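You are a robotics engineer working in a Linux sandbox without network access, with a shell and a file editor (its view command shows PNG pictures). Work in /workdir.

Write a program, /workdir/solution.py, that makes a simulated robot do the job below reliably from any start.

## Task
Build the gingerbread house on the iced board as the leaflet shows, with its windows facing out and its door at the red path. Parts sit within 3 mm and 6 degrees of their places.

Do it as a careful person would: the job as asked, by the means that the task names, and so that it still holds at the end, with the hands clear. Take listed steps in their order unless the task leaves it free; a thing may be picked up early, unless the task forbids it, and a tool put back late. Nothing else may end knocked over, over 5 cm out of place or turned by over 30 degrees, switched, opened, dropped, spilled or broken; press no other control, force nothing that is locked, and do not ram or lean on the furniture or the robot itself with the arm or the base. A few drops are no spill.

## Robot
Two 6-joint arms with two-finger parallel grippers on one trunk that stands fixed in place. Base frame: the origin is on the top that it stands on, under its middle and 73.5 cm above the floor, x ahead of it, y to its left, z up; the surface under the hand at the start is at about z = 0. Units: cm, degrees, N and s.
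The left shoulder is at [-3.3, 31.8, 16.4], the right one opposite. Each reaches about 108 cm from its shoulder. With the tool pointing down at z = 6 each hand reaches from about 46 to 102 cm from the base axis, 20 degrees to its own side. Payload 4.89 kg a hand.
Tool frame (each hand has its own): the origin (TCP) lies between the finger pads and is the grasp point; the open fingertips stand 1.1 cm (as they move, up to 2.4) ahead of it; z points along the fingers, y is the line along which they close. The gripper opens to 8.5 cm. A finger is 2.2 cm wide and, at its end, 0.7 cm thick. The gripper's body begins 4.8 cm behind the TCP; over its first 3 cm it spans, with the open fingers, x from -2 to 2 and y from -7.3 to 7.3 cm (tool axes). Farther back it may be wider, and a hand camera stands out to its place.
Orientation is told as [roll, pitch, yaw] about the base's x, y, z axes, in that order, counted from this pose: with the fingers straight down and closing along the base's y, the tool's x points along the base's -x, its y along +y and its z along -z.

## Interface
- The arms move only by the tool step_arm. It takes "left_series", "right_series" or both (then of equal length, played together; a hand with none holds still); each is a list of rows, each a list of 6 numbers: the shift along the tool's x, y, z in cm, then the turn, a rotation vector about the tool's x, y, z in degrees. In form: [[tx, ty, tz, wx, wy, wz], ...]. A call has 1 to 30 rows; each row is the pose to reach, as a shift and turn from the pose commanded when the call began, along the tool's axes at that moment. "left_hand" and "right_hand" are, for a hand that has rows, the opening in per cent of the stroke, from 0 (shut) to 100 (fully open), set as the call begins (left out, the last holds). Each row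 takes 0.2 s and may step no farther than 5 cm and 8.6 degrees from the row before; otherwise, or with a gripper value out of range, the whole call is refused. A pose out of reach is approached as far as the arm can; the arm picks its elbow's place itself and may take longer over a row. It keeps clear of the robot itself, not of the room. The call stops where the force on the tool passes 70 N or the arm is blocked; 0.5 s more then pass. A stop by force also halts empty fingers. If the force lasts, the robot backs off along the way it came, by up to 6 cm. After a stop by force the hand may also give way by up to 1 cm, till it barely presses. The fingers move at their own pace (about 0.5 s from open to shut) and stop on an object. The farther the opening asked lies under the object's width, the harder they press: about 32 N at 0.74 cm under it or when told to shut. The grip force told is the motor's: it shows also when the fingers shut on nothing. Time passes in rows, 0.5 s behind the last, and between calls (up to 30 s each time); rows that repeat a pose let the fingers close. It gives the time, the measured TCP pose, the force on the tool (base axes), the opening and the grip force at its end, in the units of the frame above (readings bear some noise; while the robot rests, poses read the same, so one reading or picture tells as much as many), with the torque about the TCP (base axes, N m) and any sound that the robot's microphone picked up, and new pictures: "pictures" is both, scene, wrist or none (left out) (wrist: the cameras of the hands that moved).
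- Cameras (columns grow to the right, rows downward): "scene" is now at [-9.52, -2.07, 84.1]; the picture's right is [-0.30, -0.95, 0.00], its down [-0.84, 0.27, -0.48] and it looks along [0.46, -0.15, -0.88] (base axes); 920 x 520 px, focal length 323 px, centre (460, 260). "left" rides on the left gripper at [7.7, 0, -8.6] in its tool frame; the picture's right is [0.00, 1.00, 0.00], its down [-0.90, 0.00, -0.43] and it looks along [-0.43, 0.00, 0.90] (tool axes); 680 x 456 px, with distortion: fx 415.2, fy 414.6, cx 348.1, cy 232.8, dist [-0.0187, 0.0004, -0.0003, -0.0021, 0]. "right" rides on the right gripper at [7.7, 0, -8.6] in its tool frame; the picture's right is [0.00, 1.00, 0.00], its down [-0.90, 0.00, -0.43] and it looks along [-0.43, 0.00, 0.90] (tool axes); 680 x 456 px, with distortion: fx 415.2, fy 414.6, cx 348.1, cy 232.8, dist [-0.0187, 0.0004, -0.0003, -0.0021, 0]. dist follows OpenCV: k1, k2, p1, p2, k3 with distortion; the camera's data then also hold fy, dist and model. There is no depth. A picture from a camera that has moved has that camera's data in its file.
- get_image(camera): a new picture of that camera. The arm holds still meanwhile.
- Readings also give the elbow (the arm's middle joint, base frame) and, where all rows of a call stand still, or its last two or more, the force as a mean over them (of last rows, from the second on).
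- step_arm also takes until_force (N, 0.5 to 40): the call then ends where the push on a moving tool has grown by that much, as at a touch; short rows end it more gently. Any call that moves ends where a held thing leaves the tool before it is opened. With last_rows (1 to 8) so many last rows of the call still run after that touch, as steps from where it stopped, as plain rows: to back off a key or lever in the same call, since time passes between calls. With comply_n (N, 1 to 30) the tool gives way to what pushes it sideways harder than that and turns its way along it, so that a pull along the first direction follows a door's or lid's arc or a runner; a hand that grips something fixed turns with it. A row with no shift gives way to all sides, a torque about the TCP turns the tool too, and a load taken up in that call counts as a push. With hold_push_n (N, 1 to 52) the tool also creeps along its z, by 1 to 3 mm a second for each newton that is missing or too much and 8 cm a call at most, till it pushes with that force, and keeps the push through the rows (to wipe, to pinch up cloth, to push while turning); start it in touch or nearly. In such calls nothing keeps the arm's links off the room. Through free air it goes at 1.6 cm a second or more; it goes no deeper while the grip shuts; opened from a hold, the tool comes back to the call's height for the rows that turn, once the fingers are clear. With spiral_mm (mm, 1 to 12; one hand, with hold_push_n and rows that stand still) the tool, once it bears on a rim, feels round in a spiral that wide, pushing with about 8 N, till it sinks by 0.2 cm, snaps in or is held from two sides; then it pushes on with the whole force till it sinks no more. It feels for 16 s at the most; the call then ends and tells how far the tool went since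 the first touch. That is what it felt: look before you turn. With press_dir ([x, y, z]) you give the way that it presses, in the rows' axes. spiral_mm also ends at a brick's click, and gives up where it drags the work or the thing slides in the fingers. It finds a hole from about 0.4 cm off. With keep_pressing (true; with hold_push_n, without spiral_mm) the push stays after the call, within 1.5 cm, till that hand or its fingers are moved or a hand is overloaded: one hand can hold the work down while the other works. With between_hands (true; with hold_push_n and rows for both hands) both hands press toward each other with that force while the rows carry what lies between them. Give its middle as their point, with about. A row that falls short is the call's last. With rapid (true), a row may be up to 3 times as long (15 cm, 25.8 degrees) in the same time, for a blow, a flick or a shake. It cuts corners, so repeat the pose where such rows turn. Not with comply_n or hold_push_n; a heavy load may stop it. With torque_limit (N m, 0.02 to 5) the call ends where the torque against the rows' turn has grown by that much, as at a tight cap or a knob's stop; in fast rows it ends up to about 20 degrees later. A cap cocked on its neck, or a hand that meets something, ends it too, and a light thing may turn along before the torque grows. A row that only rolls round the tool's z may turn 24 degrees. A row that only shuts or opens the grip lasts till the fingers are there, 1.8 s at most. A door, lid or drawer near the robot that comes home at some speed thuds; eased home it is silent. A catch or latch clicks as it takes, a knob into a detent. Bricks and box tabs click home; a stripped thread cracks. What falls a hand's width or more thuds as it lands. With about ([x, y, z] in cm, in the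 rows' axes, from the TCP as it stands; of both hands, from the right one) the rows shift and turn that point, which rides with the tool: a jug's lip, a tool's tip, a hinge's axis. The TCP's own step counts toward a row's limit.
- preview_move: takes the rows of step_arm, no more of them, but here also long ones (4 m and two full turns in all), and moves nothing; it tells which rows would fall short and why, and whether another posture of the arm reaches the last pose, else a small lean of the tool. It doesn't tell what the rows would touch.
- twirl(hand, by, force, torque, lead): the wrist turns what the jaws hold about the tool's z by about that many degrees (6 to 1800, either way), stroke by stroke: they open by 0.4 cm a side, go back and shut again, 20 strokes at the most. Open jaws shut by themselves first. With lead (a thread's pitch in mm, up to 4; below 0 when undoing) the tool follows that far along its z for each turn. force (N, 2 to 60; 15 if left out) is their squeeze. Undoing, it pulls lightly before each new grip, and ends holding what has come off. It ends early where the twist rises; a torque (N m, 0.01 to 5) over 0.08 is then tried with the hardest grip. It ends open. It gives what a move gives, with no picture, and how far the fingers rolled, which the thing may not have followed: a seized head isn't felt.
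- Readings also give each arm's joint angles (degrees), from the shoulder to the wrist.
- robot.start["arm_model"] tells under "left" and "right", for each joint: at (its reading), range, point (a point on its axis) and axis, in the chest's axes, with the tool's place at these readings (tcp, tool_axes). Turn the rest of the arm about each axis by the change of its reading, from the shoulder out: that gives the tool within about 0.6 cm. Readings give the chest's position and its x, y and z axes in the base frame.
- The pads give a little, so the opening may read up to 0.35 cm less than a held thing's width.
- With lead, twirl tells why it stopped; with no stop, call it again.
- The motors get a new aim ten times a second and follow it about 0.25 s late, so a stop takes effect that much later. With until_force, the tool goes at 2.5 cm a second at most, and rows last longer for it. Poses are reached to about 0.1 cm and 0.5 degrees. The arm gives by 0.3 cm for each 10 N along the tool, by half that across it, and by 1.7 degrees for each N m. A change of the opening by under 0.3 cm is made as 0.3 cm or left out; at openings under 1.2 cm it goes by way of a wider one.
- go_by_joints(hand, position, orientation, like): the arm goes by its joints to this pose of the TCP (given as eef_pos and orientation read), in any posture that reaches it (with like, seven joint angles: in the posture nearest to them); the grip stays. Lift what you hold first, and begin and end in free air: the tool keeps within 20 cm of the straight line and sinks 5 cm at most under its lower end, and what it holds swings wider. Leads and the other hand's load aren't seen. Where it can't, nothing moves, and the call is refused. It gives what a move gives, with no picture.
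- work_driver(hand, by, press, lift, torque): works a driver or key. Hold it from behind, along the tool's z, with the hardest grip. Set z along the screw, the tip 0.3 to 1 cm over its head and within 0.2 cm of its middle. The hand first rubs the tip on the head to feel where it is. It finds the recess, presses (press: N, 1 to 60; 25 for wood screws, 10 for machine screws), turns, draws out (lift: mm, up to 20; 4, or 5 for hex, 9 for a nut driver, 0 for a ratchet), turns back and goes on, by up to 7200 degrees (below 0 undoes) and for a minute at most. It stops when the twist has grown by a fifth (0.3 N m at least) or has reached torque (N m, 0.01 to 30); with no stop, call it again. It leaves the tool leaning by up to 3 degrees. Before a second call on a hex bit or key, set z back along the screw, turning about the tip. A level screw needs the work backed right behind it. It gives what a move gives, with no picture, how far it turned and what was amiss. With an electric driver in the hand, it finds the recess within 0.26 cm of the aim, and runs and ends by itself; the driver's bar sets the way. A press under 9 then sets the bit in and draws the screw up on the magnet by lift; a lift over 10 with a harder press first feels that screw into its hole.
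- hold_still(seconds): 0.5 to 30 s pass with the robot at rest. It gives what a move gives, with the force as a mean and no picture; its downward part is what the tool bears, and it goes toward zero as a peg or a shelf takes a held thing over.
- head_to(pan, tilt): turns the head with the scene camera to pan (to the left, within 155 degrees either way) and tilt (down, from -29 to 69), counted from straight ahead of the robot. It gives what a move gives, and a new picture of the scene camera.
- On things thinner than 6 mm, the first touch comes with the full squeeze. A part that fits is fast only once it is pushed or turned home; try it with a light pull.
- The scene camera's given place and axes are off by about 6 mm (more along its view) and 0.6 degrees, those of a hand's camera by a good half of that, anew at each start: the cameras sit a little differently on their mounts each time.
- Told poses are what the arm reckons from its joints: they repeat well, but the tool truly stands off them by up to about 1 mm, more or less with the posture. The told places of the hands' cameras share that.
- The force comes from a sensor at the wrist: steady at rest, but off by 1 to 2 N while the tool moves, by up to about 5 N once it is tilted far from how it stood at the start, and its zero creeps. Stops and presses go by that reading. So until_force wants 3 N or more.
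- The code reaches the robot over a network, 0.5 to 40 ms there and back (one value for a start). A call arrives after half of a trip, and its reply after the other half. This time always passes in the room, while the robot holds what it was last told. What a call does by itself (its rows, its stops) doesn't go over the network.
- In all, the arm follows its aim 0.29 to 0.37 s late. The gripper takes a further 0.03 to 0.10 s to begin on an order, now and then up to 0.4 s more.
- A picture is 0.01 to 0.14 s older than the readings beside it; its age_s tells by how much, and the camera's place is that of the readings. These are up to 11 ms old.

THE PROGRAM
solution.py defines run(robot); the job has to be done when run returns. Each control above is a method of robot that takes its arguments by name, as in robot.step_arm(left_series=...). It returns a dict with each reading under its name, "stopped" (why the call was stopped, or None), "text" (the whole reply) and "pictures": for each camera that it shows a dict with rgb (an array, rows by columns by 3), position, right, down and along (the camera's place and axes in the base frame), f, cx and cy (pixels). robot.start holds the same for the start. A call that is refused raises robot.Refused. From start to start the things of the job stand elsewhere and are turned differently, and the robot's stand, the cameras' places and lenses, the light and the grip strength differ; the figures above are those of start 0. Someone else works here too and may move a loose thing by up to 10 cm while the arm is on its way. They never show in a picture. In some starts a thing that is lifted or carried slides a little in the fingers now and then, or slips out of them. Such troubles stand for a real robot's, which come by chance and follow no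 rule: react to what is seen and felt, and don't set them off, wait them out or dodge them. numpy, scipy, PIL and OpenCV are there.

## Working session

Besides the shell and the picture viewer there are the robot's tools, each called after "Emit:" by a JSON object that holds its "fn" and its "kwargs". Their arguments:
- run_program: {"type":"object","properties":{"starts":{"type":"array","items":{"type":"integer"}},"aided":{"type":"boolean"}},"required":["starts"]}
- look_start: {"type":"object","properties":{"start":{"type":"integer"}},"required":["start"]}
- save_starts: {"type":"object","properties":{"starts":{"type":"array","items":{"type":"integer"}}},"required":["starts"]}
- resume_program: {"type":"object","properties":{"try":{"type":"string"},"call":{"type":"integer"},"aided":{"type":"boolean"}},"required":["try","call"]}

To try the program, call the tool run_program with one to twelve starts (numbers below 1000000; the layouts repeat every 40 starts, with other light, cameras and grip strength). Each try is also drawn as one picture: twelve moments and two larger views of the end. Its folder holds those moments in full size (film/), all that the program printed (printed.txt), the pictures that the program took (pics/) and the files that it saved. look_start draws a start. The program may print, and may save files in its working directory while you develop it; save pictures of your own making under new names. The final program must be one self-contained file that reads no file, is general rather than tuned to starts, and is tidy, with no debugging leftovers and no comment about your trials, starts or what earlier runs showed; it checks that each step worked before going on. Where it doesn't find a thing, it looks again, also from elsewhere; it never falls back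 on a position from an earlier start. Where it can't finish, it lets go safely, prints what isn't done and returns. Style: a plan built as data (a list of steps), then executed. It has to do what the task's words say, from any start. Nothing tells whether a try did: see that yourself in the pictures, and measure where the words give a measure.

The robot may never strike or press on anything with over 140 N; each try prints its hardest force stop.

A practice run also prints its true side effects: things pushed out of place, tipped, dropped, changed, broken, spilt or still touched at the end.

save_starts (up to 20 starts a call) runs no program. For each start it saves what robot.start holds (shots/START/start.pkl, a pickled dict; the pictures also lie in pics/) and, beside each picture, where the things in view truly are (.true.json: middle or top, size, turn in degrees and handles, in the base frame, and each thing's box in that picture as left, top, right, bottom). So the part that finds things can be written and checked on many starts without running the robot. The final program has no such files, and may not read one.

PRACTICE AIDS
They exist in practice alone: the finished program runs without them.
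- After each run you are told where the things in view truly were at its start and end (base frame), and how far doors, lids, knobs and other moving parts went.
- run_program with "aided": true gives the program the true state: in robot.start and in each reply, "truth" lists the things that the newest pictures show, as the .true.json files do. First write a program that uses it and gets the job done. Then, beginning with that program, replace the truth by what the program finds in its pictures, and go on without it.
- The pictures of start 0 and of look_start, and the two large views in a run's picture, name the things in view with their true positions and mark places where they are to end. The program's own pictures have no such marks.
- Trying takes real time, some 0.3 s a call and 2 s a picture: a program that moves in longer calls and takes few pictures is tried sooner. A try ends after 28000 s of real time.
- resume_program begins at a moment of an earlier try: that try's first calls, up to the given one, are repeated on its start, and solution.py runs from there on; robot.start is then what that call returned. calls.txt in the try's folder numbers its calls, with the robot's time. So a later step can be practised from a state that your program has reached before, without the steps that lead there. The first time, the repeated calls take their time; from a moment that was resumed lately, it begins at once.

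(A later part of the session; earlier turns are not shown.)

```bash
cd /workdir && cat src/c_vision.py
```

```text
# -------------------------------------------------------------------- vision

PALETTE = np.array(list(COLOURS.values()))
SPREAD = np.array([0.45, 0.1, 0.1])       # how much brightness, redness and blueness vary


class Picture:
    """A picture without distortion, and the camera that took it."""

    def __init__(self, data):
        self.lens = np.array([[data["f"], 0, data["cx"]], [0, data.get("fy", data["f"]), data["cy"]], [0, 0, 1]])
        axes = np.c_[data["right"], data["down"], data["along"]]
        self.camera = pose(data["position"], Rotation.from_matrix(axes).as_matrix())
        self.rgb = cv2.undistort(np.asarray(data["rgb"], np.float32), self.lens, data.get("dist", np.zeros(5)))
        self.size = np.array(self.rgb.shape[1::-1])
        red, green, blue = np.log(cv2.GaussianBlur(self.rgb, (0, 0), 0.7) + 6).transpose(2, 0, 1)
        self.tone = np.dstack([green, red - green, blue - green])
        self.table, self.tint = self.table_tone()
        self.cover = []                     # the robot's own fingers, as (solids, pose)
        self.known_chances = None

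    def table_tone(self):
        """The size and the tone of the largest bluish area."""
        tones = self.tone[::4, ::4].reshape(-1, 3)
        middle = np.array([5.05, -0.13, 0.075])
        for width in (0.1, 0.07, 0.04, 0.04):
            near = (np.abs(tones - middle) < [0.7, width, width]).all(1)
            middle = np.median(tones[near], axis=0) if near.sum() > 200 else middle
        return near.sum(), middle

    def chances(self):
        """For each pixel, how likely each colour is."""
        if self.known_chances is None:
            costs = [cv2.transform(cv2.transform(self.tone, likeness(tone, self.tint)) ** 2, np.ones((1, 3)))
                     for tone in PALETTE]
            weights = np.exp(-0.5 * np.dstack(costs))
            weights /= weights.sum(2, keepdims=True) + 1e-3
            weights[..., COLOUR["orange"]] += weights[..., COLOUR["brown"]]     # as it looks in shade
            self.known_chances = weights.astype(np.float16)
        return self.known_chances

    def pixels(self, points, camera=None):
        seen = apply(inverse(self.camera if camera is None else camera), points.reshape(-1, 3)) @ self.lens.T
        return (seen[:, :2] / np.maximum(seen[:, 2:], 1e-3)).reshape(*points.shape[:-1], 2)

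    def rays(self, pixels):
        return unit(np.c_[pixels, np.ones(len(pixels))] @ np.linalg.inv(self.lens).T) @ self.camera[:3, :3].T

    def on_level(self, pixels, height):
        rays = self.rays(pixels)
        return self.camera[:3, 3] + rays * ((height - self.camera[2, 3]) / np.minimum(rays[:, 2:], -1e-3))

    def holds(self, pixels, border=3):
        return ((pixels > border) & (pixels < self.size - 1 - border)).all(-1)

    def cast(self, pixels, scene):
        """The distance, colour and index of what each pixel shows, of a scene of (solids, pose)."""
        return cast_rays(self.camera[:3, 3], self.rays(pixels), scene + self.cover)


def cast_rays(eye, rays, scene):
    depth, colour, owner = np.full(len(rays), np.inf), np.zeros(len(rays), int), np.full(len(rays), -1)
    for index, (solids, place) in enumerate(scene):
        for solid in solids:
            frame = place @ solid.frame
            toward = apply(frame, solid.middle) - eye
            near = np.flatnonzero(toward @ toward - (rays @ toward) ** 2 < solid.radius ** 2)
            if len(near):
                back = np.linalg.inv(frame)
                ways = rays[near] @ back[:3, :3].T
                way = solid.hit(apply(back, eye), unit(ways)) / np.linalg.norm(ways, axis=1)
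                first = (way < depth[near]) & (way >= 0)
                near = near[first]
                depth[near], colour[near], owner[near] = way[first], COLOUR.get(solid.colour, -1), index
    return depth, colour, owner


def likeness(tone, tint):
    """Maps a pixel's tone to its deviations from a colour; strong colours vary more, most of all in strength."""
    strength = np.linalg.norm(tone[1:])
    red, blue = tone[1:] / strength if strength else (1, 0)
    scale = np.array([[1 / 0.42, 0, 0], [0, red, blue], [0, -blue, red]])
    scale[1:] /= [[0.055 + 0.2 * strength], [0.045 + 0.09 * strength]]
    return np.c_[scale, -scale @ (tint + tone)]


def corners(shape):
    return np.vstack([apply(frame, list(product(*zip(low, high)))) for low, high, frame in shape.blocks])


def template(picture, shape, place, others=(), count=900):
    """Points on the thing and on the table just round it, with the colours that they should show."""
    outline = picture.pixels(apply(place, corners(shape)))
    low, high = outline.min(0), outline.max(0)
    rim = np.clip(0.15 * (high - low).min(), 4, 25)
    low, high = np.maximum(low - rim, 0), np.minimum(high + rim, picture.size)
    if (high - low < 3).any():
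        return np.zeros((0, 3)), np.zeros(0, int)
    step = max(0.9, np.sqrt((high - low).prod() / count))
    grid = np.stack(np.meshgrid(*(np.arange(a, b, step) for a, b in zip(low, high))), -1)
    pixels = grid.reshape(-1, 2)
    depth, colour, owner = picture.cast(pixels, [(shape.solids, place), *others])
    reach = 2 * int(np.ceil(rim / step)) + 1
    near = cv2.dilate((owner == 0).reshape(grid.shape[:2]).astype(np.uint8), np.ones((reach, reach))).ravel()
    keep = (near > 0) & (owner <= 0) & (colour >= 0)
    points = np.where(owner[keep, None] == 0,
                      picture.camera[:3, 3] + picture.rays(pixels[keep]) * np.minimum(depth[keep, None], 1e4),
                      picture.on_level(pixels[keep], 0))
    return points, colour[keep]


def agreement(picture, points, colours, shifts=np.zeros((1, 3))):
    """From 0 to 1, how well the picture shows the template at each shift."""
    counts = np.bincount(colours, minlength=len(COLOURS))
    if counts[1:].sum() < 8:
        return np.zeros(len(shifts))
    weights = counts[colours] ** -0.5
    pixels = np.rint(picture.pixels(points + shifts[:, None])).astype(int)
    columns, rows = np.clip(pixels, 0, picture.size - 1).transpose(2, 0, 1)
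    return (picture.chances()[rows, columns, colours] * picture.holds(pixels, 0)) @ weights / weights.sum()


def seeds(picture, shape, height, others, region):
    """Places in the region where the picture shows about as much of the shape's key colour as the shape has."""
    mask = (picture.chances()[..., [COLOUR[name] for name in shape.key.split()]].sum(2) > 0.4).astype(np.uint8)
    _, labels, stats, pixels = cv2.connectedComponentsWithStats(cv2.dilate(mask, np.ones((3, 3))))
    patches = np.arange(len(stats))
    if shape.area[1] == np.inf:             # its colour may run into its surroundings
        pixels = picture.pixels(region.grid(6, height))
        pixels = pixels[picture.holds(pixels)]
        patches = labels[pixels[:, 1].astype(int), pixels[:, 0].astype(int)]
    spots = picture.on_level(pixels, height)
    scale = np.linalg.norm(spots - picture.camera[:3, 3], axis=1) / picture.lens[0, 0]
    areas = stats[patches, cv2.CC_STAT_AREA] * scale ** 2
    fitting = (patches > 0) & (areas > shape.area[0]) & (areas < shape.area[1]) & region.holds(spots)
    return spots[fitting][picture.cast(pixels[fitting], list(others))[2] < 0]


@dataclass
class Region:
    """A rectangle on the table."""
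    frame: np.ndarray
    low: tuple
    high: tuple

    def holds(self, points):
        local = apply(inverse(self.frame), points)[..., :2]
        return ((local >= self.low) & (local <= self.high)).all(-1)

    def grid(self, spacing, height=0.0):
        lines = [np.arange(low + spacing / 2, high, spacing) for low, high in zip(self.low, self.high)]
        return apply(self.frame, list(product(*lines, [0]))) * [1, 1, 0] + height * Z


def search(picture, shape, rests, region, others=()):
    """Where in the region the picture may show the shape: (agreement, pose), the best first."""
    def best_near(place, span, count):
        steps = np.linspace(-span, span, 7)
        shifts = np.array(list(product(steps, steps, [0])))
        marks = agreement(picture, *template(picture, shape, place, others, count), shifts)
        return marks.max(), pose(shifts[marks.argmax()]) @ place

    rough, found, size = [], [], min(np.ptp(corners(shape), axis=0).max(), 25)
    for spot in seeds(picture, shape, apply(rests[0], shape.spot)[2], others, region):
        tries = [best_near(shift(*(spot - apply(place, shape.spot))[:2]) @ place, 0.3 + size / 9, 400)
                 for place in rests]
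        rough += sorted(tries, key=lambda pair: -pair[0])[:4]
    for mark, place in sorted(rough, key=lambda pair: -pair[0])[:12]:
        for scale in (1, 0.5, 0.25) if mark > 0.25 else ():
            pivot = pose(apply(place, shape.spot))
            mark, place = max((best_near(pivot @ turn(Z, yaw * scale) @ inverse(pivot) @ place,
                                         scale * (0.2 + size / 18), 900) for yaw in (0, -7, 7)),
                              key=lambda pair: pair[0])
        found.append((mark, place))
    return sorted(found, key=lambda pair: -pair[0])


def borders(picture, shape, place, others):
    """The thing's edges that part two colours in this view: points, pixels, normals and the colours."""
    eye = picture.camera[:3, 3]
    spacing = 5 * np.linalg.norm(apply(place, shape.spot) - eye) / picture.lens[0, 0]
    points, along = [], []
    for solid in shape.solids:
        if solid.sharp:
            spots, ways = solid.edges(apply(inverse(place @ solid.frame), eye), spacing)
            points.append(apply(solid.frame, spots))
            along.append(ways @ solid.frame[:3, :3].T)
    points, along = np.vstack(points), np.vstack(along)
    pixels = picture.pixels(apply(place, points))
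    normals = unit(picture.pixels(apply(place, points + 0.01 * along)) - pixels)[:, ::-1] * [1, -1]
    scene = [(shape.solids, place), *others]
    keep = picture.holds(pixels, 6)
    keep[keep] = (picture.cast(pixels[keep], scene)[0]
                  > np.linalg.norm(apply(place, points[keep]) - eye, axis=1) - 0.03)
    points, pixels, normals = points[keep], pixels[keep], normals[keep]
    probes = pixels + np.array([-2.2, -0.2, 0.2, 2.2])[:, None, None] * normals
    far_a, a, b, far_b = picture.cast(probes.reshape(-1, 2), scene)[1].reshape(4, -1)
    keep = (a != b) & (a == far_a) & (b == far_b) & (np.minimum(a, b) >= 0)
    return points[keep], pixels[keep], normals[keep], a[keep], b[keep]


def find_borders(picture, pixels, normals, before, after, reach):
    """How far along its normal each border truly lies, and whether it shows at all."""
    steps = np.arange(-reach - 4, reach + 4.1, 0.5)
    line = pixels[:, None] + steps[:, None] * normals[:, None]

    def read(image):
        return np.stack([map_coordinates(image[..., channel], [line[..., 1], line[..., 0]], order=1, mode="nearest")
                         for channel in range(3)], -1)

    change = PALETTE[after] - PALETTE[before]
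    probe = change / SPREAD ** 2
    tones = read(picture.tone) - (picture.tint + PALETTE[before])[:, None]
    profile = (tones * probe[:, None]).sum(2) / (change * probe).sum(1)[:, None]
    profile = uniform_filter1d(np.clip(profile, -0.4, 1.4), 3, axis=1)
    rise = (profile[:, 8:] - profile[:, :-8])[:, 4:-4]
    best = (np.minimum(rise, 1.2) - 0.25 * np.abs(steps[8:-8]) / reach).argmax(1)
    rows, middle = np.arange(len(best)), best + 8
    window = read(picture.rgb)[rows[:, None], middle[:, None] + np.arange(-8, 9)]
    contrast = window[:, 12:15].mean(1) - window[:, 2:5].mean(1)
    slope = uniform_filter1d(((window[:, 2:] - window[:, :-2]) * contrast[:, None]).sum(2), 3, axis=1)
    peak = 3 + slope[:, 3:-3].argmax(1)
    left, top, right = (slope[rows, peak + i] for i in (-1, 0, 1))
    fine = np.clip(0.5 * (left - right) / np.minimum(left - 2 * top + right, -1e-6), -1, 1)
    return steps[middle] + 0.5 * (peak - 7 + fine), rise[rows, best] > 0.3


@dataclass
class Fit:
    values: np.ndarray
    doubt: np.ndarray               # the values' standard deviations
    share: float                    # of the expected borders, how many lie where they should
    count: int


def fit_views(shape, pictures, layout, doubt, slack, others=()):
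    """Fits values, expected near zero within their doubts, so that the shape's borders match the pictures.

    layout(values) gives for each picture the thing's pose and the camera's; slack is how many cm
    the borders may be off at first.
    """
    doubt = np.maximum(np.asarray(doubt, float), 1e-4)
    values, share, count = np.zeros(len(doubt)), 0.0, 0
    stiffness = np.diag(doubt ** -2)
    place, camera = layout(values)[0]
    reach = slack * pictures[0].lens[0, 0] / np.linalg.norm(apply(place, shape.spot) - camera[:3, 3])
    for reach in [round(reach / 1.8 ** i) for i in range(6) if reach / 1.8 ** i > 3.5] + [3, 2]:
        marks, count = [], 0
        for picture, (place, camera) in zip(pictures, layout(values)):
            picture = copy(picture)
            picture.camera = camera
            points, pixels, normals, before, after = borders(picture, shape, place, others)
            offsets, shown = find_borders(picture, pixels, normals, before, after, reach)
            marks.append((points[shown], (pixels + offsets[:, None] * normals)[shown], normals[shown]))
            count += len(points)

        def misses(trial):
            return np.concatenate([((picture.pixels(apply(place, points), camera) - goals) * normals).sum(1)
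                                   for picture, (place, camera), (points, goals, normals)
                                   in zip(pictures, layout(trial), marks)])

        miss = misses(values)
        slopes = np.array([(misses(values + nudge) - miss) / 1e-3 for nudge in 1e-3 * np.eye(len(values))]).T
        for tolerance in np.array([0.6, 0.4, 0.25, 0.25]) * reach:
            weights = 1 / (1 + (miss / tolerance) ** 2) ** 2 / (0.5 * reach) ** 2
            stiffness = slopes.T @ (slopes * weights[:, None]) + np.diag(doubt ** -2)
            values = values - np.linalg.solve(stiffness, slopes.T @ (weights * miss) + values / doubt ** 2)
            miss = misses(values)
        share = (np.abs(miss) < 1.2).sum() / max(count, 12)
    return Fit(values, np.sqrt(np.diag(np.linalg.inv(stiffness))), share, count)


def fit_pose(shape, pictures, place, doubt, slack, others=(), axes=None):
    """Refines a pose. The doubts are those of a shift and turn in the given frame, else on the table."""
    axes = pose(place[:3, 3]) if axes is None else axes
    rest = inverse(axes) @ place
    fit = fit_views(shape, pictures, lambda row: [(axes @ from_row(row) @ rest, each.camera) for each in pictures],
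                    doubt, slack, others)
    return axes @ from_row(fit.values) @ rest, fit


def identify(picture, shape, rests, region, others=()):
    """The likeliest pose of the shape in the region, and from 0 to 1 how well the picture bears it out."""
    best, tried = (None, 0.0), []
    for mark, place in search(picture, shape, rests, region, others):
        if len(tried) < 4 and mark > 0.3 and all((np.array(apart(place, old)) > (1.5, 20)).any() for old in tried):
            tried.append(place)
            best = max(best, judge(picture, shape, place, others), key=lambda pair: pair[1])
    return best


def judge(picture, shape, place, others):
    """Refines the pose of a thing on the table, and tells from 0 to 1 how well the picture bears it out."""
    slack = 0.02 * np.linalg.norm(place[:3, 3] - picture.camera[:3, 3])
    place, fit = fit_pose(shape, [picture], place, (1, 1, 0.3 * slack, 0.4, 0.4, 5), slack, others)
    mark = fit.share * agreement(picture, *template(picture, shape, place, others, 2500))[0]
    return place, mark * in_view(picture, shape, place, others) * min(1, 0.5 / fit.doubt[:2].max())


def in_view(picture, shape, place, others):
    """1 where at least half of the thing's lower outline lies in plain view, else less."""
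    points = apply(place, corners(shape))
    points = points[points[:, 2] < 8]
    pixels = picture.pixels(points)
    clear = picture.cast(pixels, list(others))[0] > np.linalg.norm(points - picture.camera[:3, 3], axis=1) - 1
    return min(1.0, 2 * np.mean(picture.holds(pixels) & clear))


def fit_held(shape, pictures, place, pinch, doubt, thinned, others):
    """How a held part has slid about the pinch, as a row, and the share of its borders that bear that out.

    The pads flatten the part, so it is fitted as thinner by about the given share.
    """
    def fit_from(start):
        def layout(row):
            squeezed = from_row(start + row[:6]) @ np.diag([1, 1 - thinned + row[6], 1, 1])
            return [(pinch @ squeezed @ inverse(pinch) @ place, each.camera) for each in pictures]

        fit = fit_views(shape, pictures, layout, [*doubt, 0.01 + 0.5 * thinned], 0.6, others)
        return start + fit.values[:6], fit.share

    best = fit_from(np.zeros(6))
    for z, pitch in ((0.7, 0), (1.4, 0), (0.3, 9), (0.3, -9), (-0.6, 0)) if best[1] < 0.75 else ():
        row, share = fit_from(np.array([0, 0, z, 0, pitch, 0]))
        best = (row, share) if share > best[1] + 0.05 else best
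    return best


def insight(picture, shape, place, pinch, others):
    """How much this view would tell about each way in which a held part can slide between the pads, as a matrix."""
    points, pixels, normals, _, _ = borders(picture, shape, place, others)
    reach = np.linalg.norm(apply(inverse(pinch) @ place, corners(shape)), axis=1).max()
    slides = [pinch @ slide @ inverse(pinch) @ place for slide in (shift(x=0.3), shift(z=0.3), turn(Y, 20 / reach))]
    slopes = np.array([((picture.pixels(apply(slid, points)) - pixels) * normals).sum(1) for slid in slides])
    return slopes @ slopes.T / (4 + 0.15 * len(points))


# ------------------------------------------------------ parts that have fallen

def surface(shape, count=220):
    """Points over the shape, their colours, and their outward directions, each as long as its area."""
    low, high = corners(shape).min(0), corners(shape).max(0)
    size, found = high - low, []
    cells = np.ceil(size / np.sqrt(2 * size @ np.roll(size, 1) / count))
    for axis, sign in product(range(3), (1, -1)):
        counts, outward = np.where(np.arange(3) == axis, 1, cells), sign * np.eye(3)[axis]
        eye = (low + high) / 2 + 500 * outward
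        rays = unit(low + size * list(product(*((np.arange(n) + 0.5) / n for n in counts))) - eye)
        depth, colour, owner = cast_rays(eye, rays, [(shape.solids, np.eye(4))])
        area = np.prod(size / counts) / size[axis]
        found += [(eye + ray * way, tone, area * outward)
                  for ray, way, tone in zip(rays[owner == 0], depth[owner == 0], colour[owner == 0])]
    return map(np.array, zip(*found))


def block_distance(points, low, high):
    """How far points lie outside a box; below 0 inside it."""
    out = np.maximum(low - points, points - high)
    return np.sqrt((np.maximum(out, 0) ** 2).sum(-1)) + np.minimum(out.max(-1), 0)


class Clearance:
    """How far places round a spot lie from the table and the known things."""
    STEP = 0.3

    def __init__(self, spot, blocks):
        self.low = np.r_[spot[:2] - 21, -1.5]
        self.size = np.array([140, 140, 70])
        grid = self.low + (np.stack(np.indices(self.size, np.float32), -1) + 0.5) * self.STEP
        self.values = np.minimum(grid[..., 2], 3)
        for low, high, frame in blocks:
            cells = (apply(frame, list(product(*zip(low - 3, high + 3)))) - self.low) / self.STEP
            near = tuple(map(slice, *np.clip([cells.min(0), cells.max(0)], 0, self.size).astype(int)))
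            self.values[near] = np.minimum(self.values[near], block_distance(apply(inverse(frame), grid[near]), low, high))

    def at(self, points):
        cells = np.clip((points - self.low) / self.STEP, 0, self.size - 1).astype(int)
        return self.values[cells[..., 0], cells[..., 1], cells[..., 2]]


class Surprise:
    """What a picture shows, on a coarse grid, that the known things and the bare table do not explain."""
    STEP = 3

    def __init__(self, picture, scene, region):
        grid = np.stack(np.meshgrid(*(np.arange(1, size - 1, self.STEP) for size in picture.size)), -1)
        self.picture, self.pixels, self.shape = picture, grid.reshape(-1, 2), grid.shape[:2]
        self.depth, colour, owner = picture.cast(self.pixels, scene)
        printed = np.isin(owner, [index for index, (solids, _) in enumerate(scene) if solids is LEAFLET.solids])
        unknown = (colour < 0) | printed | (owner < 0) & ~region.holds(picture.on_level(self.pixels, 0))
        expected = (colour[:, None] == np.arange(len(COLOURS))) | unknown[:, None]
        expected = cv2.dilate(expected.reshape(*self.shape, -1).astype(np.uint8), np.ones((3, 3)))
        chances = picture.chances()[grid[..., 1], grid[..., 0]].astype(np.float32)
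        explained = np.minimum((chances * expected).sum(2, keepdims=True), 1)
        self.gain = np.log((chances + 0.15) / (explained + 0.15)).reshape(len(self.pixels), -1) * ~unknown[:, None]

    def patches(self, shape):
        """The pixels of unexplained patches that have one of the shape's strong colours."""
        colours = list({COLOUR[solid.colour] for solid in shape.solids} - {COLOUR["white"]})
        mask = (self.gain[:, colours].max(1) > 0.7).reshape(self.shape).astype(np.uint8)
        return self.pixels[cv2.morphologyEx(mask, cv2.MORPH_OPEN, np.ones((2, 2))).ravel() > 0]

    def worth(self, points, colours, facing):
        """For each set of surface points, how much of the picture they explain, less what they contradict."""
        sight = self.picture.camera[:3, 3] - points
        distance = np.linalg.norm(sight, axis=2)
        cells = (self.picture.pixels(points) // self.STEP).clip(-1, 1e4).astype(int)
        inside = ((cells >= 0) & (cells < self.shape[::-1])).all(2)
        index = np.where(inside, cells[..., 1] * self.shape[1] + cells[..., 0], 0)
        area = np.maximum((facing * sight).sum(2), 0) / distance
        return (area * inside * (distance < self.depth[index] + 0.3) * self.gain[index, colours]).sum(1)


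def guesses(views, shape, clearance):
    """Poses of a part, resting in any way, that explain much of what is unexplained: bred from random ones."""
    points, colours, facing = surface(shape)
    middle, areas, chance = points.mean(0), np.linalg.norm(facing, axis=1), np.random.default_rng(0)

    def worth(places, turned):
        axes = turned.as_matrix().transpose(0, 2, 1)
        spots = (points - middle) @ axes + places[:, None]
        gaps = clearance.at(spots)
        unsound = 4 * np.clip(-gaps / 0.3, 0, 2) @ areas + 0.1 * areas.sum() * np.maximum(gaps.min(1) - 0.2, 0)
        return sum(view.worth(spots, colours, facing @ axes) for view in views) - unsound

    patches = [(view.picture, view.patches(shape)) for view in views]
    places = [picture.on_level(chance.choice(pixels, 3000), chance.exponential(4, (3000, 1)))
              for picture, pixels in patches if len(pixels) > 4]
    if not places:
        return []
    places = np.vstack(places) + chance.normal(size=(3000 * len(places), 3)) * np.sqrt(areas.sum()) / 12
    turned = Rotation.from_quat(chance.normal(size=(len(places), 4)))
    marks = np.concatenate([worth(places[i:i + 1500], turned[i:i + 1500]) for i in range(0, len(places), 1500)])
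    for keep, stride in zip(np.geomspace(300, 12, 30).astype(int), np.geomspace(1, 0.06, 30)):
        parents = np.repeat(np.argsort(-marks)[:keep], 10)
        steps = chance.normal(size=(len(parents), 6)) * stride * (np.arange(len(parents)) % 10 > 0)[:, None]
        places = places[parents] + steps[:, :3] * np.sqrt(areas.sum()) / 12
        turned = Rotation.from_rotvec(20 * steps[:, 3:], degrees=True) * turned[parents]
        marks = worth(places, turned)
        best = marks.reshape(keep, 10).argmax(1) + 10 * np.arange(keep)
        places, turned, marks = places[best], turned[best], marks[best]
    found = []
    for best, flip in product(np.argsort(-marks), [np.eye(4)] + [turn(axis, 180) for axis in (X, Y, Z)]):
        place = pose(places[best], turned[best].as_matrix()) @ flip @ pose(-middle)
        found += [place] * all((np.array(apart(place, old)) > (0.7, 10)).any() for old in found)
    return found[:16]


def vouch(pictures, shape, place, scene):
    """Refines a pose in all six ways, and tells from 0 to 1 how well the pictures bear it out."""
    middle = pose(apply(place, corners(shape)).mean(0))
    place, fit = fit_pose(shape, pictures, place, (0.5, 0.5, 0.5, 6, 6, 6), 0.9, scene, middle)
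    marks = [agreement(picture, *template(picture, shape, place, scene, 2500))[0] for picture in pictures]
    return place, fit.share * np.mean(sorted(marks)[-2:]) * min(1, 0.15 / fit.doubt[:3].max())
```

```bash
cd /workdir && cat src/d_motion.py src/e_plan.py
```

```text
# ------------------------------------------------------- arms and free space

JOINT_LIMITS = np.array([[-170, -95, 14, -66, 12, -175], [170, 112, 159, 273, 168, 175]])
PARKED = {"left": (0, -15, 90, 75, 90, 0), "right": (-160, -10, 90, 80, 90, 0)}
STROKE = 8.48
CEILING = 50                        # the tool keeps under the head
MAST = np.vstack([np.linspace((0, 0, 10, 2.2), (-16, 0, 80, 2.2), 30), np.linspace((-10, 0, 9, 2), (5.5, 0, 9, 2), 9),
                  [(0, 0, 0, 4.8), (0, 0, 4, 4.3)]])
GRIPPER_BODY = np.array([(0, y, -7, 2.1) for y in (-2.2, 0, 2.2)] + [(0, 0, -12.5, 4.3), (0, 0, -17, 4.6)]
                        + [(-4.1, y, z, 1.8) for y in (-0.7, 0.7) for z in (-9.6, -11.3)]
                        + [(5.2, 0, -11.5, 1), (7.9, 0, -10, 2)])


def hand_balls(width):
    """Balls (x, y, z, radius) in the tool's frame that hold the gripper and its camera."""
    tip, pad = fingertip(width), width / 2
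    top = [np.interp(width, [0, 2.1, 4.2, 8.5], values) for values in ([5.8, 6.15, 6.4, 6.5], [-6.35, -6.95, -7.5, -8.9])]
    finger = [(x, pad + 0.35, tip - back, 0.37) for x in (-0.74, 0.74) for back in (0.37, 1.2, 2.4)]
    finger += [(0, pad + 0.7, tip - back, 0.7) for back in (1.2, 2.4, 3.6)]
    finger += [(x, *knuckle, 0.65) for x in (-1.2, 0, 1.2) for knuckle in np.linspace((pad + 2.75, tip - 5), top, 6)]
    return np.vstack([finger, np.multiply(finger, [1, -1, 1, 1]), GRIPPER_BODY])


def load_balls(shape, place):
    """Balls in the tool's frame over a held thing."""
    points = [apply(place @ frame, list(product(*(np.linspace(a, b, int((b - a) / 3) + 2) for a, b in zip(low, high)))))
              for low, high, frame in shape.blocks]
    return np.c_[np.vstack(points), np.full(sum(map(len, points)), 0.1)]


def carried(tools, balls):
    """Balls of the tool's frame in the base frame, for each pose of the tool."""
    places = balls[:, :3] @ tools[:, :3, :3].transpose(0, 2, 1) + tools[:, None, :3, 3]
    return np.concatenate([places, np.broadcast_to(balls[:, 3:], (*places.shape[:2], 1))], 2)


def ball_gap(balls, others):
    """For each pose, the least gap between two sets of balls."""
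    first, second = balls[..., :3], np.swapaxes(others[..., :3], -1, -2)
    squares = (first ** 2).sum(-1)[..., None] - 2 * first @ second + (second ** 2).sum(-2)[..., None, :]
    return (np.sqrt(np.abs(squares)) - balls[..., 3:] - others[..., None, :, 3]).min((1, 2))


def block_gap(balls, blocks):
    """For each pose, the least gap between balls and any of the blocks, each in its own measure; at most 9."""
    gap = np.minimum(4 * (balls[..., 2] - balls[..., 3]).min(1), 9)        # the table may be grazed
    bounds = list(product(*zip((balls[..., :3] - balls[..., 3:]).min((0, 1)), (balls[..., :3] + balls[..., 3:]).max((0, 1)))))
    for low, high, frame, measure in blocks:
        back = inverse(frame)
        points = apply(back, bounds)
        if np.maximum(low - points.max(0), points.min(0) - high).max() > measure * gap.max():
            continue
        gap = np.minimum(gap, (block_distance(apply(back, balls[..., :3]), low, high) - balls[..., 3]).min(1) / measure)
    return gap


def span(change):
    """How large a change of the joint angles is; the outer joints count for less."""
    return np.abs(change * np.array([1, 1, 1, 0.6, 0.5, 0.3])).max(-1)


class Linkage:
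    """One arm's geometry, with the elbow up."""

    def __init__(self, side):
        self.sign = 1 if side == "right" else -1
        self.shoulder = np.array([6, -42 * self.sign, 16.39])

    def chain(self, joints):
        """For rows of joint angles: the tool's poses, the sideways axis, the elbow and the wrist's joints."""
        swing, lift, bend, nod, lean, roll = np.radians(np.atleast_2d(joints)).T[..., None]
        ahead = np.cos(swing) * X + self.sign * np.sin(swing) * Y
        aside = self.sign * np.cross(Z, ahead)
        pitch = lift + bend - nod
        out = ahead * np.cos(pitch) - Z * np.sin(pitch)
        tool_z = aside * np.cos(lean) - (Z * np.cos(pitch) + ahead * np.sin(pitch)) * np.sin(lean)
        tool_x = -out * np.cos(roll) - self.sign * np.cross(tool_z, out) * np.sin(roll)
        elbow = self.shoulder + 42.5 * (ahead * np.sin(lift) + Z * np.cos(lift))
        first = elbow + 39.2 * (ahead * np.sin(lift + bend) + Z * np.cos(lift + bend))
        second = first + 13.4 * aside
        third = second + 10 * out
        tools = np.tile(np.eye(4), (len(out), 1, 1))
        tools[:, :3] = np.stack([tool_x, np.cross(tool_z, tool_x), tool_z, third + 24.2 * tool_z], 2)
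        return tools, aside, elbow, first, second, third

    def joints(self, tools):
        """The joint angles for poses of the tool; not a number where a pose is out of reach."""
        tools = np.reshape(tools, (-1, 4, 4))
        tool_x, tool_z = tools[:, :3, 0], tools[:, :3, 2]
        wrist = tools[:, :3, 3] - 24.2 * tool_z - self.shoulder
        with np.errstate(invalid="ignore"):
            swing = self.sign * np.arctan2(wrist[:, 1], wrist[:, 0]) - np.arcsin(13.4 / np.hypot(*wrist.T[:2]))
            swing = (swing + np.pi) % (2 * np.pi) - np.pi
            ahead = np.cos(swing)[:, None] * X + self.sign * np.sin(swing)[:, None] * Y
            lean = np.arccos(np.clip(self.sign * (np.cross(Z, ahead) * tool_z).sum(1), -1, 1))
            pitch = np.arctan2(-(tool_z * ahead).sum(1), -tool_z[:, 2])
            out = ahead * np.cos(pitch)[:, None] - Z * np.sin(pitch)[:, None]
            far, high = ((wrist - 10 * out) * ahead).sum(1), (wrist - 10 * out)[:, 2]
            bend = np.arccos((far ** 2 + high ** 2 - 42.5 ** 2 - 39.2 ** 2) / (2 * 42.5 * 39.2))
            lift = np.arctan2(far, high) - np.arctan2(39.2 * np.sin(bend), 42.5 + 39.2 * np.cos(bend))
            roll = np.arctan2(-self.sign * (np.cross(tool_z, out) * tool_x).sum(1), -(out * tool_x).sum(1))
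        return np.degrees([swing, lift, bend, lift + bend - pitch, lean, roll]).T

    def balls(self, joints):
        """The tool's poses, and balls over the arm: base and upper arm, forearm, wrist."""
        tools, aside, elbow, first, second, third = self.chain(joints)

        def limb(start, end, radius, count):
            places = np.linspace(start, end, count, axis=1)
            return np.concatenate([places, np.full((*places.shape[:2], 1), radius)], 2)

        shoulder = np.broadcast_to(self.shoulder, elbow.shape)
        upper = [limb(shoulder - 14 * Z, shoulder + Z, 6.8, 4), limb(shoulder + 5 * aside, shoulder + 15 * aside, 6.5, 3),
                 limb(shoulder + 13.8 * aside, elbow + 13.8 * aside, 5.5, 10), limb(elbow + 15 * aside, elbow, 6.3, 4)]
        wrist = [limb(first - aside, second, 4.4, 5), limb(second, third, 4.4, 3),
                 limb(third - tools[:, :3, 2], third + 4 * tools[:, :3, 2], 4.4, 2)]
        return tools, np.hstack(upper), limb(elbow + 0.7 * aside, first + 0.7 * aside, 4.4, 10), np.hstack(wrist)


class Space:
    """Tells how freely one arm stands among blocks and the rest of the robot."""

    def __init__(self, linkage, blocks, rest):
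        self.linkage, self.blocks, self.rest = linkage, blocks, rest

    def gap(self, joints, width, load=None):
        """For each row of joint angles, the room left round the hand; links and joints keep a reserve."""
        joints = np.atleast_2d(joints)
        gaps = np.minimum(joints - JOINT_LIMITS[0], JOINT_LIMITS[1] - joints).min(1) / 3 - 0.7
        gaps[np.isnan(gaps)] = -99
        good = gaps > 0
        if good.any():
            tools, upper, fore, wrist = self.linkage.balls(joints[good])
            hand = carried(tools, hand_balls(width) if load is None else np.vstack([hand_balls(width), load]))
            links = np.hstack([upper[:, 10:], fore, wrist])
            off_axis = np.hypot(*(wrist[:, 7, :2] - self.linkage.shoulder[:2]).T)
            gaps[good] = np.min([gaps[good], block_gap(hand, self.blocks), block_gap(links, self.blocks) - 1,
                                 CEILING - tools[:, 2, 3], 2 * (off_axis - 15.5),
                                 ball_gap(np.hstack([upper[:, 5:], fore, wrist, hand]), self.rest) - 1.4,
                                 ball_gap(np.hstack([wrist, hand]), upper[:, :15]) - 2.3,
                                 ball_gap(hand, fore) - 2.3], axis=0)
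        return gaps

    def route(self, start, goal, width, load=None):
        """Joint angles to pass on a free way: straight, over things or round them; None if there is none."""
        ends = np.array([start, goal])
        room = self.gap(ends, width, load)

        def passable(first, last, clearance=1.8):
            """The way has to keep well clear, less so just at its ends."""
            joints = np.linspace(first, last, int(span(last - first) / 1.2) + 2)
            wanted = np.minimum((room + 0.1 * span(joints[:, None] - ends)).min(1) - 0.15, clearance)
            return all((self.gap(joints[some], width, load) >= wanted[some]).all()
                       for some in (slice(None, None, 7), slice(None)))

        tools, chance = self.linkage.chain(ends)[0], np.random.default_rng(0)
        ways = [[start, goal]]
        for height in tools[:, 2, 3].min() + np.array([3, 6, 10, 15, 22, 30, 38]):
            over = self.linkage.joints([shift(z=max(height - tool[2, 3], 0)) @ tool for tool in tools])
            ways += [] if np.isnan(over).any() else [[start, *over, goal]]
        for clearance, way in product((3.2, 1.8), ways):
            if all(passable(*leg, clearance) for leg in zip(way, way[1:])):
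                return way
        trees = [[[start]], [[goal]]]           # ways that grow from both ends till they meet
        for index in range(500):
            own, opposite = trees[index % 2], trees[1 - index % 2]
            way = own[chance.integers(len(own)) * (index % 6 > 1)]
            new = way[-1] + chance.uniform(5, 30) * chance.normal([0, -0.3, 0, -0.2, 0, 0], 0.7)
            if passable(way[-1], new):
                own.append(way + [new])
                for rest in sorted(opposite, key=lambda rest: span(rest[-1] - new))[:3]:
                    if passable(new, rest[-1]):
                        return (own[-1] + rest[::-1])[::1 - 2 * (index % 2)]
        return None


class Arm:
    """Moves one arm and takes its camera's pictures."""

    def __init__(self, link, side):
        self.link, self.side, self.linkage = link, side, Linkage(side)
        self.latest = Picture(link.robot.start["pictures"][side])
        self.mount = inverse(self.tool) @ self.latest.camera
        self.calibrated = False
        self.table = (0, None)              # the most table that a picture has shown, and its tone

    def reading(self, name):
        return np.array(self.link.state[f"{self.side}_{name}"], float)

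    @property
    def tool(self):
        turned = Rotation.from_euler("xyz", self.reading("orientation"), degrees=True)
        return pose(self.reading("eef_pos"), turned.as_matrix() @ DOWN)

    pose = tool                             # as the holder of a part

    @property
    def joints(self):
        joints = self.linkage.joints(self.tool)[0]
        return np.delete(self.reading("joint angles"), 2) if np.isnan(joints).any() else joints

    @property
    def width(self):
        return float(self.reading("grip_width"))

    def body(self, joints):
        tools, *links = self.linkage.balls(joints)
        return np.hstack([*links, carried(tools, hand_balls(self.width))])[0]

    def cover(self):
        """The arm as it hides things from the other hand's camera."""
        balls = np.vstack([self.linkage.balls(self.joints)[3][0], carried(self.tool[None], GRIPPER_BODY)[0]])
        return [(finger_solids(self.width), self.tool), ([Ball(None, ball[3], ball[:3]) for ball in balls], np.eye(4))]

    def follow(self, poses, width=None, look=False, **options):
        """Plays poses of the tool, one a row; tells whether it got through them."""
        poses = list(poses) + [poses[-1]] * (2 if look else 0)
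        if width is not None:
            options[f"{self.side}_hand"] = float(np.clip(100 * width / STROKE, 0, 100))
        while poses:
            back, rows = inverse(self.tool), []
            while poses and len(rows) < 30 and (not rows or np.linalg.norm(rows[-1][3:]) < 140):
                rows.append(to_row(back @ poses.pop(0)).tolist())
            options["pictures"] = "wrist" if look and not poses else "none"
            reply = self.link.call("step_arm", **{f"{self.side}_series": rows}, **options)
            if reply["stopped"] or "out of reach" in reply["text"]:
                return False
        return True

    def line(self, goal, step=4.0, start=None):
        start = self.tool if start is None else start
        row = to_row(inverse(start) @ goal)
        count = int(max(np.linalg.norm(row[:3]) / step, np.linalg.norm(row[3:]) / min(7, 4 * step))) + 1
        return [start @ from_row(row * (i + 1) / count) for i in range(count)]

    def sweep(self, stations, step=4.2):
        """Poses of the tool as the joints go evenly from station to station."""
        poses = []
        for first, last in zip(stations, stations[1:]):
            tools = self.linkage.chain(np.linspace(first, last, 40))[0]
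            steps = np.array([apart(a, b) for a, b in zip(tools, tools[1:])]) / [step, 1.7 * step]
            effort = np.r_[0, np.maximum(steps.max(1), np.abs(last - first).max() / 39 / 9 + 1e-9).cumsum()]
            shares = np.interp(np.linspace(0, effort[-1], int(effort[-1]) + 2)[1:], effort, np.linspace(0, 1, 40))
            poses += list(self.linkage.chain(first + np.r_[shares, 1][:, None] * (last - first))[0])
        return poses

    def grip(self, width, look=False):
        self.follow([self.tool] * 2, width, look)

    def holds(self, grip):
        return self.reading("finger_force") >= 0.3 * grip.hold

    def back_off(self, distance):
        self.follow(self.line(self.tool @ shift(z=-distance), 1.5), look=True)

    def picture(self):
        """What the hand's camera shows now."""
        if self.side not in self.link.state["pictures"]:
            self.link.call("step_arm", **{f"{self.side}_series": [[0.0] * 6] * 2}, pictures="wrist")
        self.latest = Picture(self.link.state["pictures"][self.side])
        self.table = max((self.latest.table, self.latest.tint), self.table, key=lambda seen: seen[0])
        self.latest.tint = self.table[1]
        return self.view_from(self.tool)

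    def view_from(self, tool):
        """The latest picture as if it were taken with the tool there."""
        picture = copy(self.latest)
        picture.arm, picture.tool, picture.camera = self, tool, tool @ self.mount
        picture.cover = [(finger_solids(self.width), tool)]
        return picture


class Link:
    """The robot and its latest reply."""

    def __init__(self, robot):
        self.robot, self.state = robot, robot.start

    def call(self, control, **arguments):
        try:
            self.state = getattr(self.robot, control)(**arguments)
        except self.robot.Refused as refusal:
            raise Setback(f"the robot refused a move: {refusal}")
        return self.state


# ------------------------------------------------------------------ the plan

PINCH = 1.35                        # how far ahead of the TCP the pads take a part
TILTS = (0, 15, -15, 30, -30, 45, -45)


@dataclass(eq=False)
class Grip:
    """How hard the fingers take a part: biscuit keeps a dent from 7 N on."""
    width: float                    # of the part, between the fingers
    squeezes: tuple                 # how far under that the fingers are sent, the gentlest first
    hold: float = 3.0               # the grip force that is enough
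    flat: bool = True               # the pads square the part up

    @property
    def opening(self):
        return min(self.width + 2, STROKE)

    @property
    def play(self):
        """In which of the tool's three shifts and three turns the part can sit askew between the pads."""
        return np.array([1, 0, 1, not self.flat, 1, not self.flat], float)


@dataclass(eq=False)
class Grasp:
    grip: Grip
    place: np.ndarray               # the tool's pose in the part's frame
    cost: float


@dataclass(eq=False)
class Kind:
    """How one kind of part is held."""
    name: str
    shape: Shape
    grasps: list                    # those with which it can be set in
    rescues: list                   # further ones, for when it has fallen
    rest: np.ndarray = None         # how it lies on the table, if it comes loose


@dataclass(eq=False)
class Step:
    name: str
    kind: Kind
    seats: list                     # poses on the board, any of which will do
    depth: float                    # how far it slides in, along its own z


def from_above(grip, pinches, yaws, tilts, floor=-9.0, frame=np.eye(4)):
    """Grasps with the fingertips above the floor; early pinches and the first tilt cost least."""
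    grasps = []
    for (rank, pinch), yaw, tilt in product(enumerate(pinches), yaws, tilts):
        lowest = 1.1 * (np.cos(np.radians(tilt)) + abs(np.sin(np.radians(tilt))))
        place = frame @ shift(*pinch[:2], max(pinch[2], floor + lowest)) @ turn(Z, yaw) @ pose(axes=DOWN)
        grasps.append(Grasp(grip, place @ turn(Y, tilt) @ shift(z=-PINCH), 0.4 * rank + abs(tilt - tilts[0]) / 15))
    return grasps


def by_faces(shape):
    """Grasps of a plate by its faces, from all round its rim."""
    solid, grasps = shape.solids[0], []
    for angle, aside in product(range(0, 360, 30), (0, -3.3, 3.3)):
        outside = pose(solid.middle) @ turn(Z, angle) @ turn(X, 90) @ shift(aside, 0, -20)
        rays = [solid.hit(apply(outside, (x, 0, 0)), outside[None, :3, 2])[0] for x in (-0.6, 0, 0.6)]
        if np.ptp(np.minimum(rays, 99)) < 1.5 and max(rays) < 99:
            grasps += [Grasp(FACES, solid.frame @ outside @ shift(z=max(rays) + 0.6 - PINCH) @ turn(Z, yaw), 1)
                       for yaw in (0, 180)]
    return grasps


def by_edges(width, middles):
    """Grasps of a plate by two edges, from either face. Each middle has z across the plate and y between the edges."""
    grip = Grip(width, FACES.squeezes if width < 1 else tuple(np.arange(0.08, 0.15 + 0.06 * width, 0.05)))
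    return [Grasp(grip, middle @ turn(X, face) @ turn(Z, yaw) @ turn(Y, tilt)
                  @ shift(z=depth - fingertip(width) - 1.1 * abs(np.sin(np.radians(tilt)))), 1.5 - depth + abs(tilt) / 15)
            for middle, face, yaw, tilt, depth in product(middles, (0, 180), (0, 180), (0, 15, -15), (0.05, 0.2, 0.9))]


def plate_kind(name, shape, pinches, edges):
    return Kind(name, shape, from_above(FACES, pinches, (0, 180), TILTS), edges + by_faces(shape))


def across(height):
    """On an upright plate's middle line, with y from side to side."""
    return shift(z=height) @ UPRIGHT @ turn(Z, 90)


def turns(place, step):
    return [place @ turn(Z, yaw) for yaw in range(0, 360, step)]


FACES = Grip(0.6, (0.14, 0.18))
KNOBS = Grip(1.64, (0.13, 0.18, 0.24, 0.32), flat=False)
WAFER_SIDES = Grip(2.2, (0.08, 0.1, 0.12, 0.14, 0.16, 0.18), 1.2)
CHIMNEY_SIDES = Grip(2.0, (0.24, 0.28, 0.32), 4)
CANDY = Grip(2.2, (0.45, 0.7), 7, flat=False)
LYING = shift(z=1.1) @ turn(X, 95)
ON_ITS_SIDE = [shift(z=0.75) @ turn(Y, angle) for angle in (90, -90)]

WALLS = plate_kind("wall", WALL, [(0, 0, 4.9), (0, 0, 5.5), (2, 0, 4.9), (-2, 0, 4.9)],
                   by_edges(6.0, [shift(x, 0, 3) @ UPRIGHT for x in (-4.8, -2.3, 2.3, 4.8)]))
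BACKS = plate_kind("window gable", WINDOW_GABLE, [(0, 0, 7.2), (0, 0, 7.9)], by_edges(0.6, [across(10.7)]))
FRONTS = plate_kind("door gable", DOOR_GABLE, [(0, 0, 6.8), (0, 0, 7.6), (0, 0, 8.4)], by_edges(0.6, [across(10.5)]))
TREES = plate_kind("tree", TREE, [(0, 0, 3.8), (0, 0, 4.6)], by_edges(1.6, [across(0.05)]))
ROOFS = Kind("roof", ROOF,
             [replace(grasp, cost=grasp.cost + abs(grasp.place[1, 1]))
              for grasp in from_above(KNOBS, [(KNOB, 0, 1.85)], range(0, 360, 15), TILTS[:5], 0.75)],
             by_edges(6.8, [shift(0, y, 0.3) @ turn(Z, 90) for y in (-4.7, -2.4, 2.4, 4.7)]) + by_faces(ROOF), shift())
WAFERS = Kind("wafer", WAFER,
              from_above(WAFER_SIDES, [(0, y, 1.35) for y in (0, 1.5, -1.5, 3, -3)], (90, -90), TILTS + (60, -60), 0.25),
              from_above(WAFER_SIDES, [(0, y, 1.35) for y in (4.8, -4.8)], (90, -90), (45, -45, 60, -60, 72, -72), 0.25)
              + from_above(WAFER_SIDES, [(0, y, 1.35) for y in (0, 3, -3)], (90, -90), TILTS, 0.25, shift(z=1.5) @ turn(Y, 180))
              + [grasp for grip in [replace(WAFER_SIDES, width=1.5)] for frame in ON_ITS_SIDE
                 for grasp in from_above(grip, [(0, y, 0.3) for y in (4, -4)], (90, -90), TILTS, frame=frame)], shift())
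CHIMNEYS = Kind("chimney", CHIMNEY, from_above(CHIMNEY_SIDES, [(0, 0, 1.95)], range(0, 360, 90), TILTS),
                from_above(CHIMNEY_SIDES, [(0, 0, 1.3)], range(0, 360, 90), (90, -90, 60, -60, 120, -120, 150, -150, 180)),
                shift())
LOLLIPOPS = Kind("lollipop", LOLLIPOP,
                 from_above(CANDY, [(0, 0, 1.7)], [-90], (50, 60, 40, 30), frame=inverse(LYING))
                 + from_above(CANDY, [(0, 0, 1.7)], (-120, -90, -60, 60, 90, 120), TILTS[:5], frame=inverse(LYING)),
                 from_above(CANDY, [(0, 0, 1.7)], range(0, 360, 30), TILTS + (60, -60), frame=inverse(LYING)), LYING)

GROUND = shift(z=FLOOR)
PLAN = [
    Step("left wall", WALLS, [GROUND @ shift(x=-3.6) @ turn(Z, -90)], 0.7),
    Step("right wall", WALLS, [GROUND @ shift(x=3.6) @ turn(Z, 90)], 0.7),
    Step("window gable", BACKS, [GROUND @ shift(y=4) @ turn(Z, 180)], 6.0),
    Step("door gable", FRONTS, [GROUND @ shift(y=-4)], 6.0),
    Step("left roof", ROOFS, [GROUND @ slope_frame(-1) @ shift(x=-KNOB)], 1.0),
    Step("right roof", ROOFS, [GROUND @ slope_frame(1) @ shift(x=-KNOB)], 1.0),
    Step("ridge wafer", WAFERS, turns(GROUND @ shift(z=9.55), 180), 2.75),
    Step("chimney", CHIMNEYS, [GROUND @ shift(0, 4, 11.05)], 1.25),
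    Step("left tree", TREES, turns(GROUND @ shift(-9, -4.5), 180), 0.7),
    Step("right tree", TREES, turns(GROUND @ shift(9, 3), 180), 0.7),
    Step("lollipop", LOLLIPOPS, turns(GROUND @ shift(8.5, -5.8, STICK), 15), 0.7),
]

# What the racks hold, and where.
SLOTS = {
    PLATE_RACK: [(kind, shift(0, y, 0.4)) for kind, y in zip((WALLS, WALLS, FRONTS, BACKS), (-9, -3, 3, 9))],
    TREE_RACK: [(TREES, shift(x, 0, 0.4)) for x in (0, -6.8)],
}
SLOT_DEPTH = 1.2
TOLERANCE = (0.24, 4.5)             # how far off a part may look, and still count as in its place

# Where the arms do not go before the bench has been seen.
UNSEEN_ROOM = [((-200, 52.5, 0), (200, 99, 200)), ((62, -200, 0), (99, 200, 200)),
               ((10, -200, 0), (62, 200, 15)), ((34, -200, 0), (62, 200, 28))]

# The bench as counted from the plate rack: the room's walls, the other set and its leaflet, and the kit's area.
KEEP_OUT = [((-200, -150, 0), (-86, 60, 200)), ((-200, 37, 0), (200, 60, 200)),
            ((-86, -22, 0), (-15, 37, 14.5)), ((-86, 13, 0), (-20, 37, 28))]
UNSEEN_LEAFLET = ((-20, 8, 0), (70, 37, 28))
KIT_AREA = ((-12, -42), (62, 34))
```

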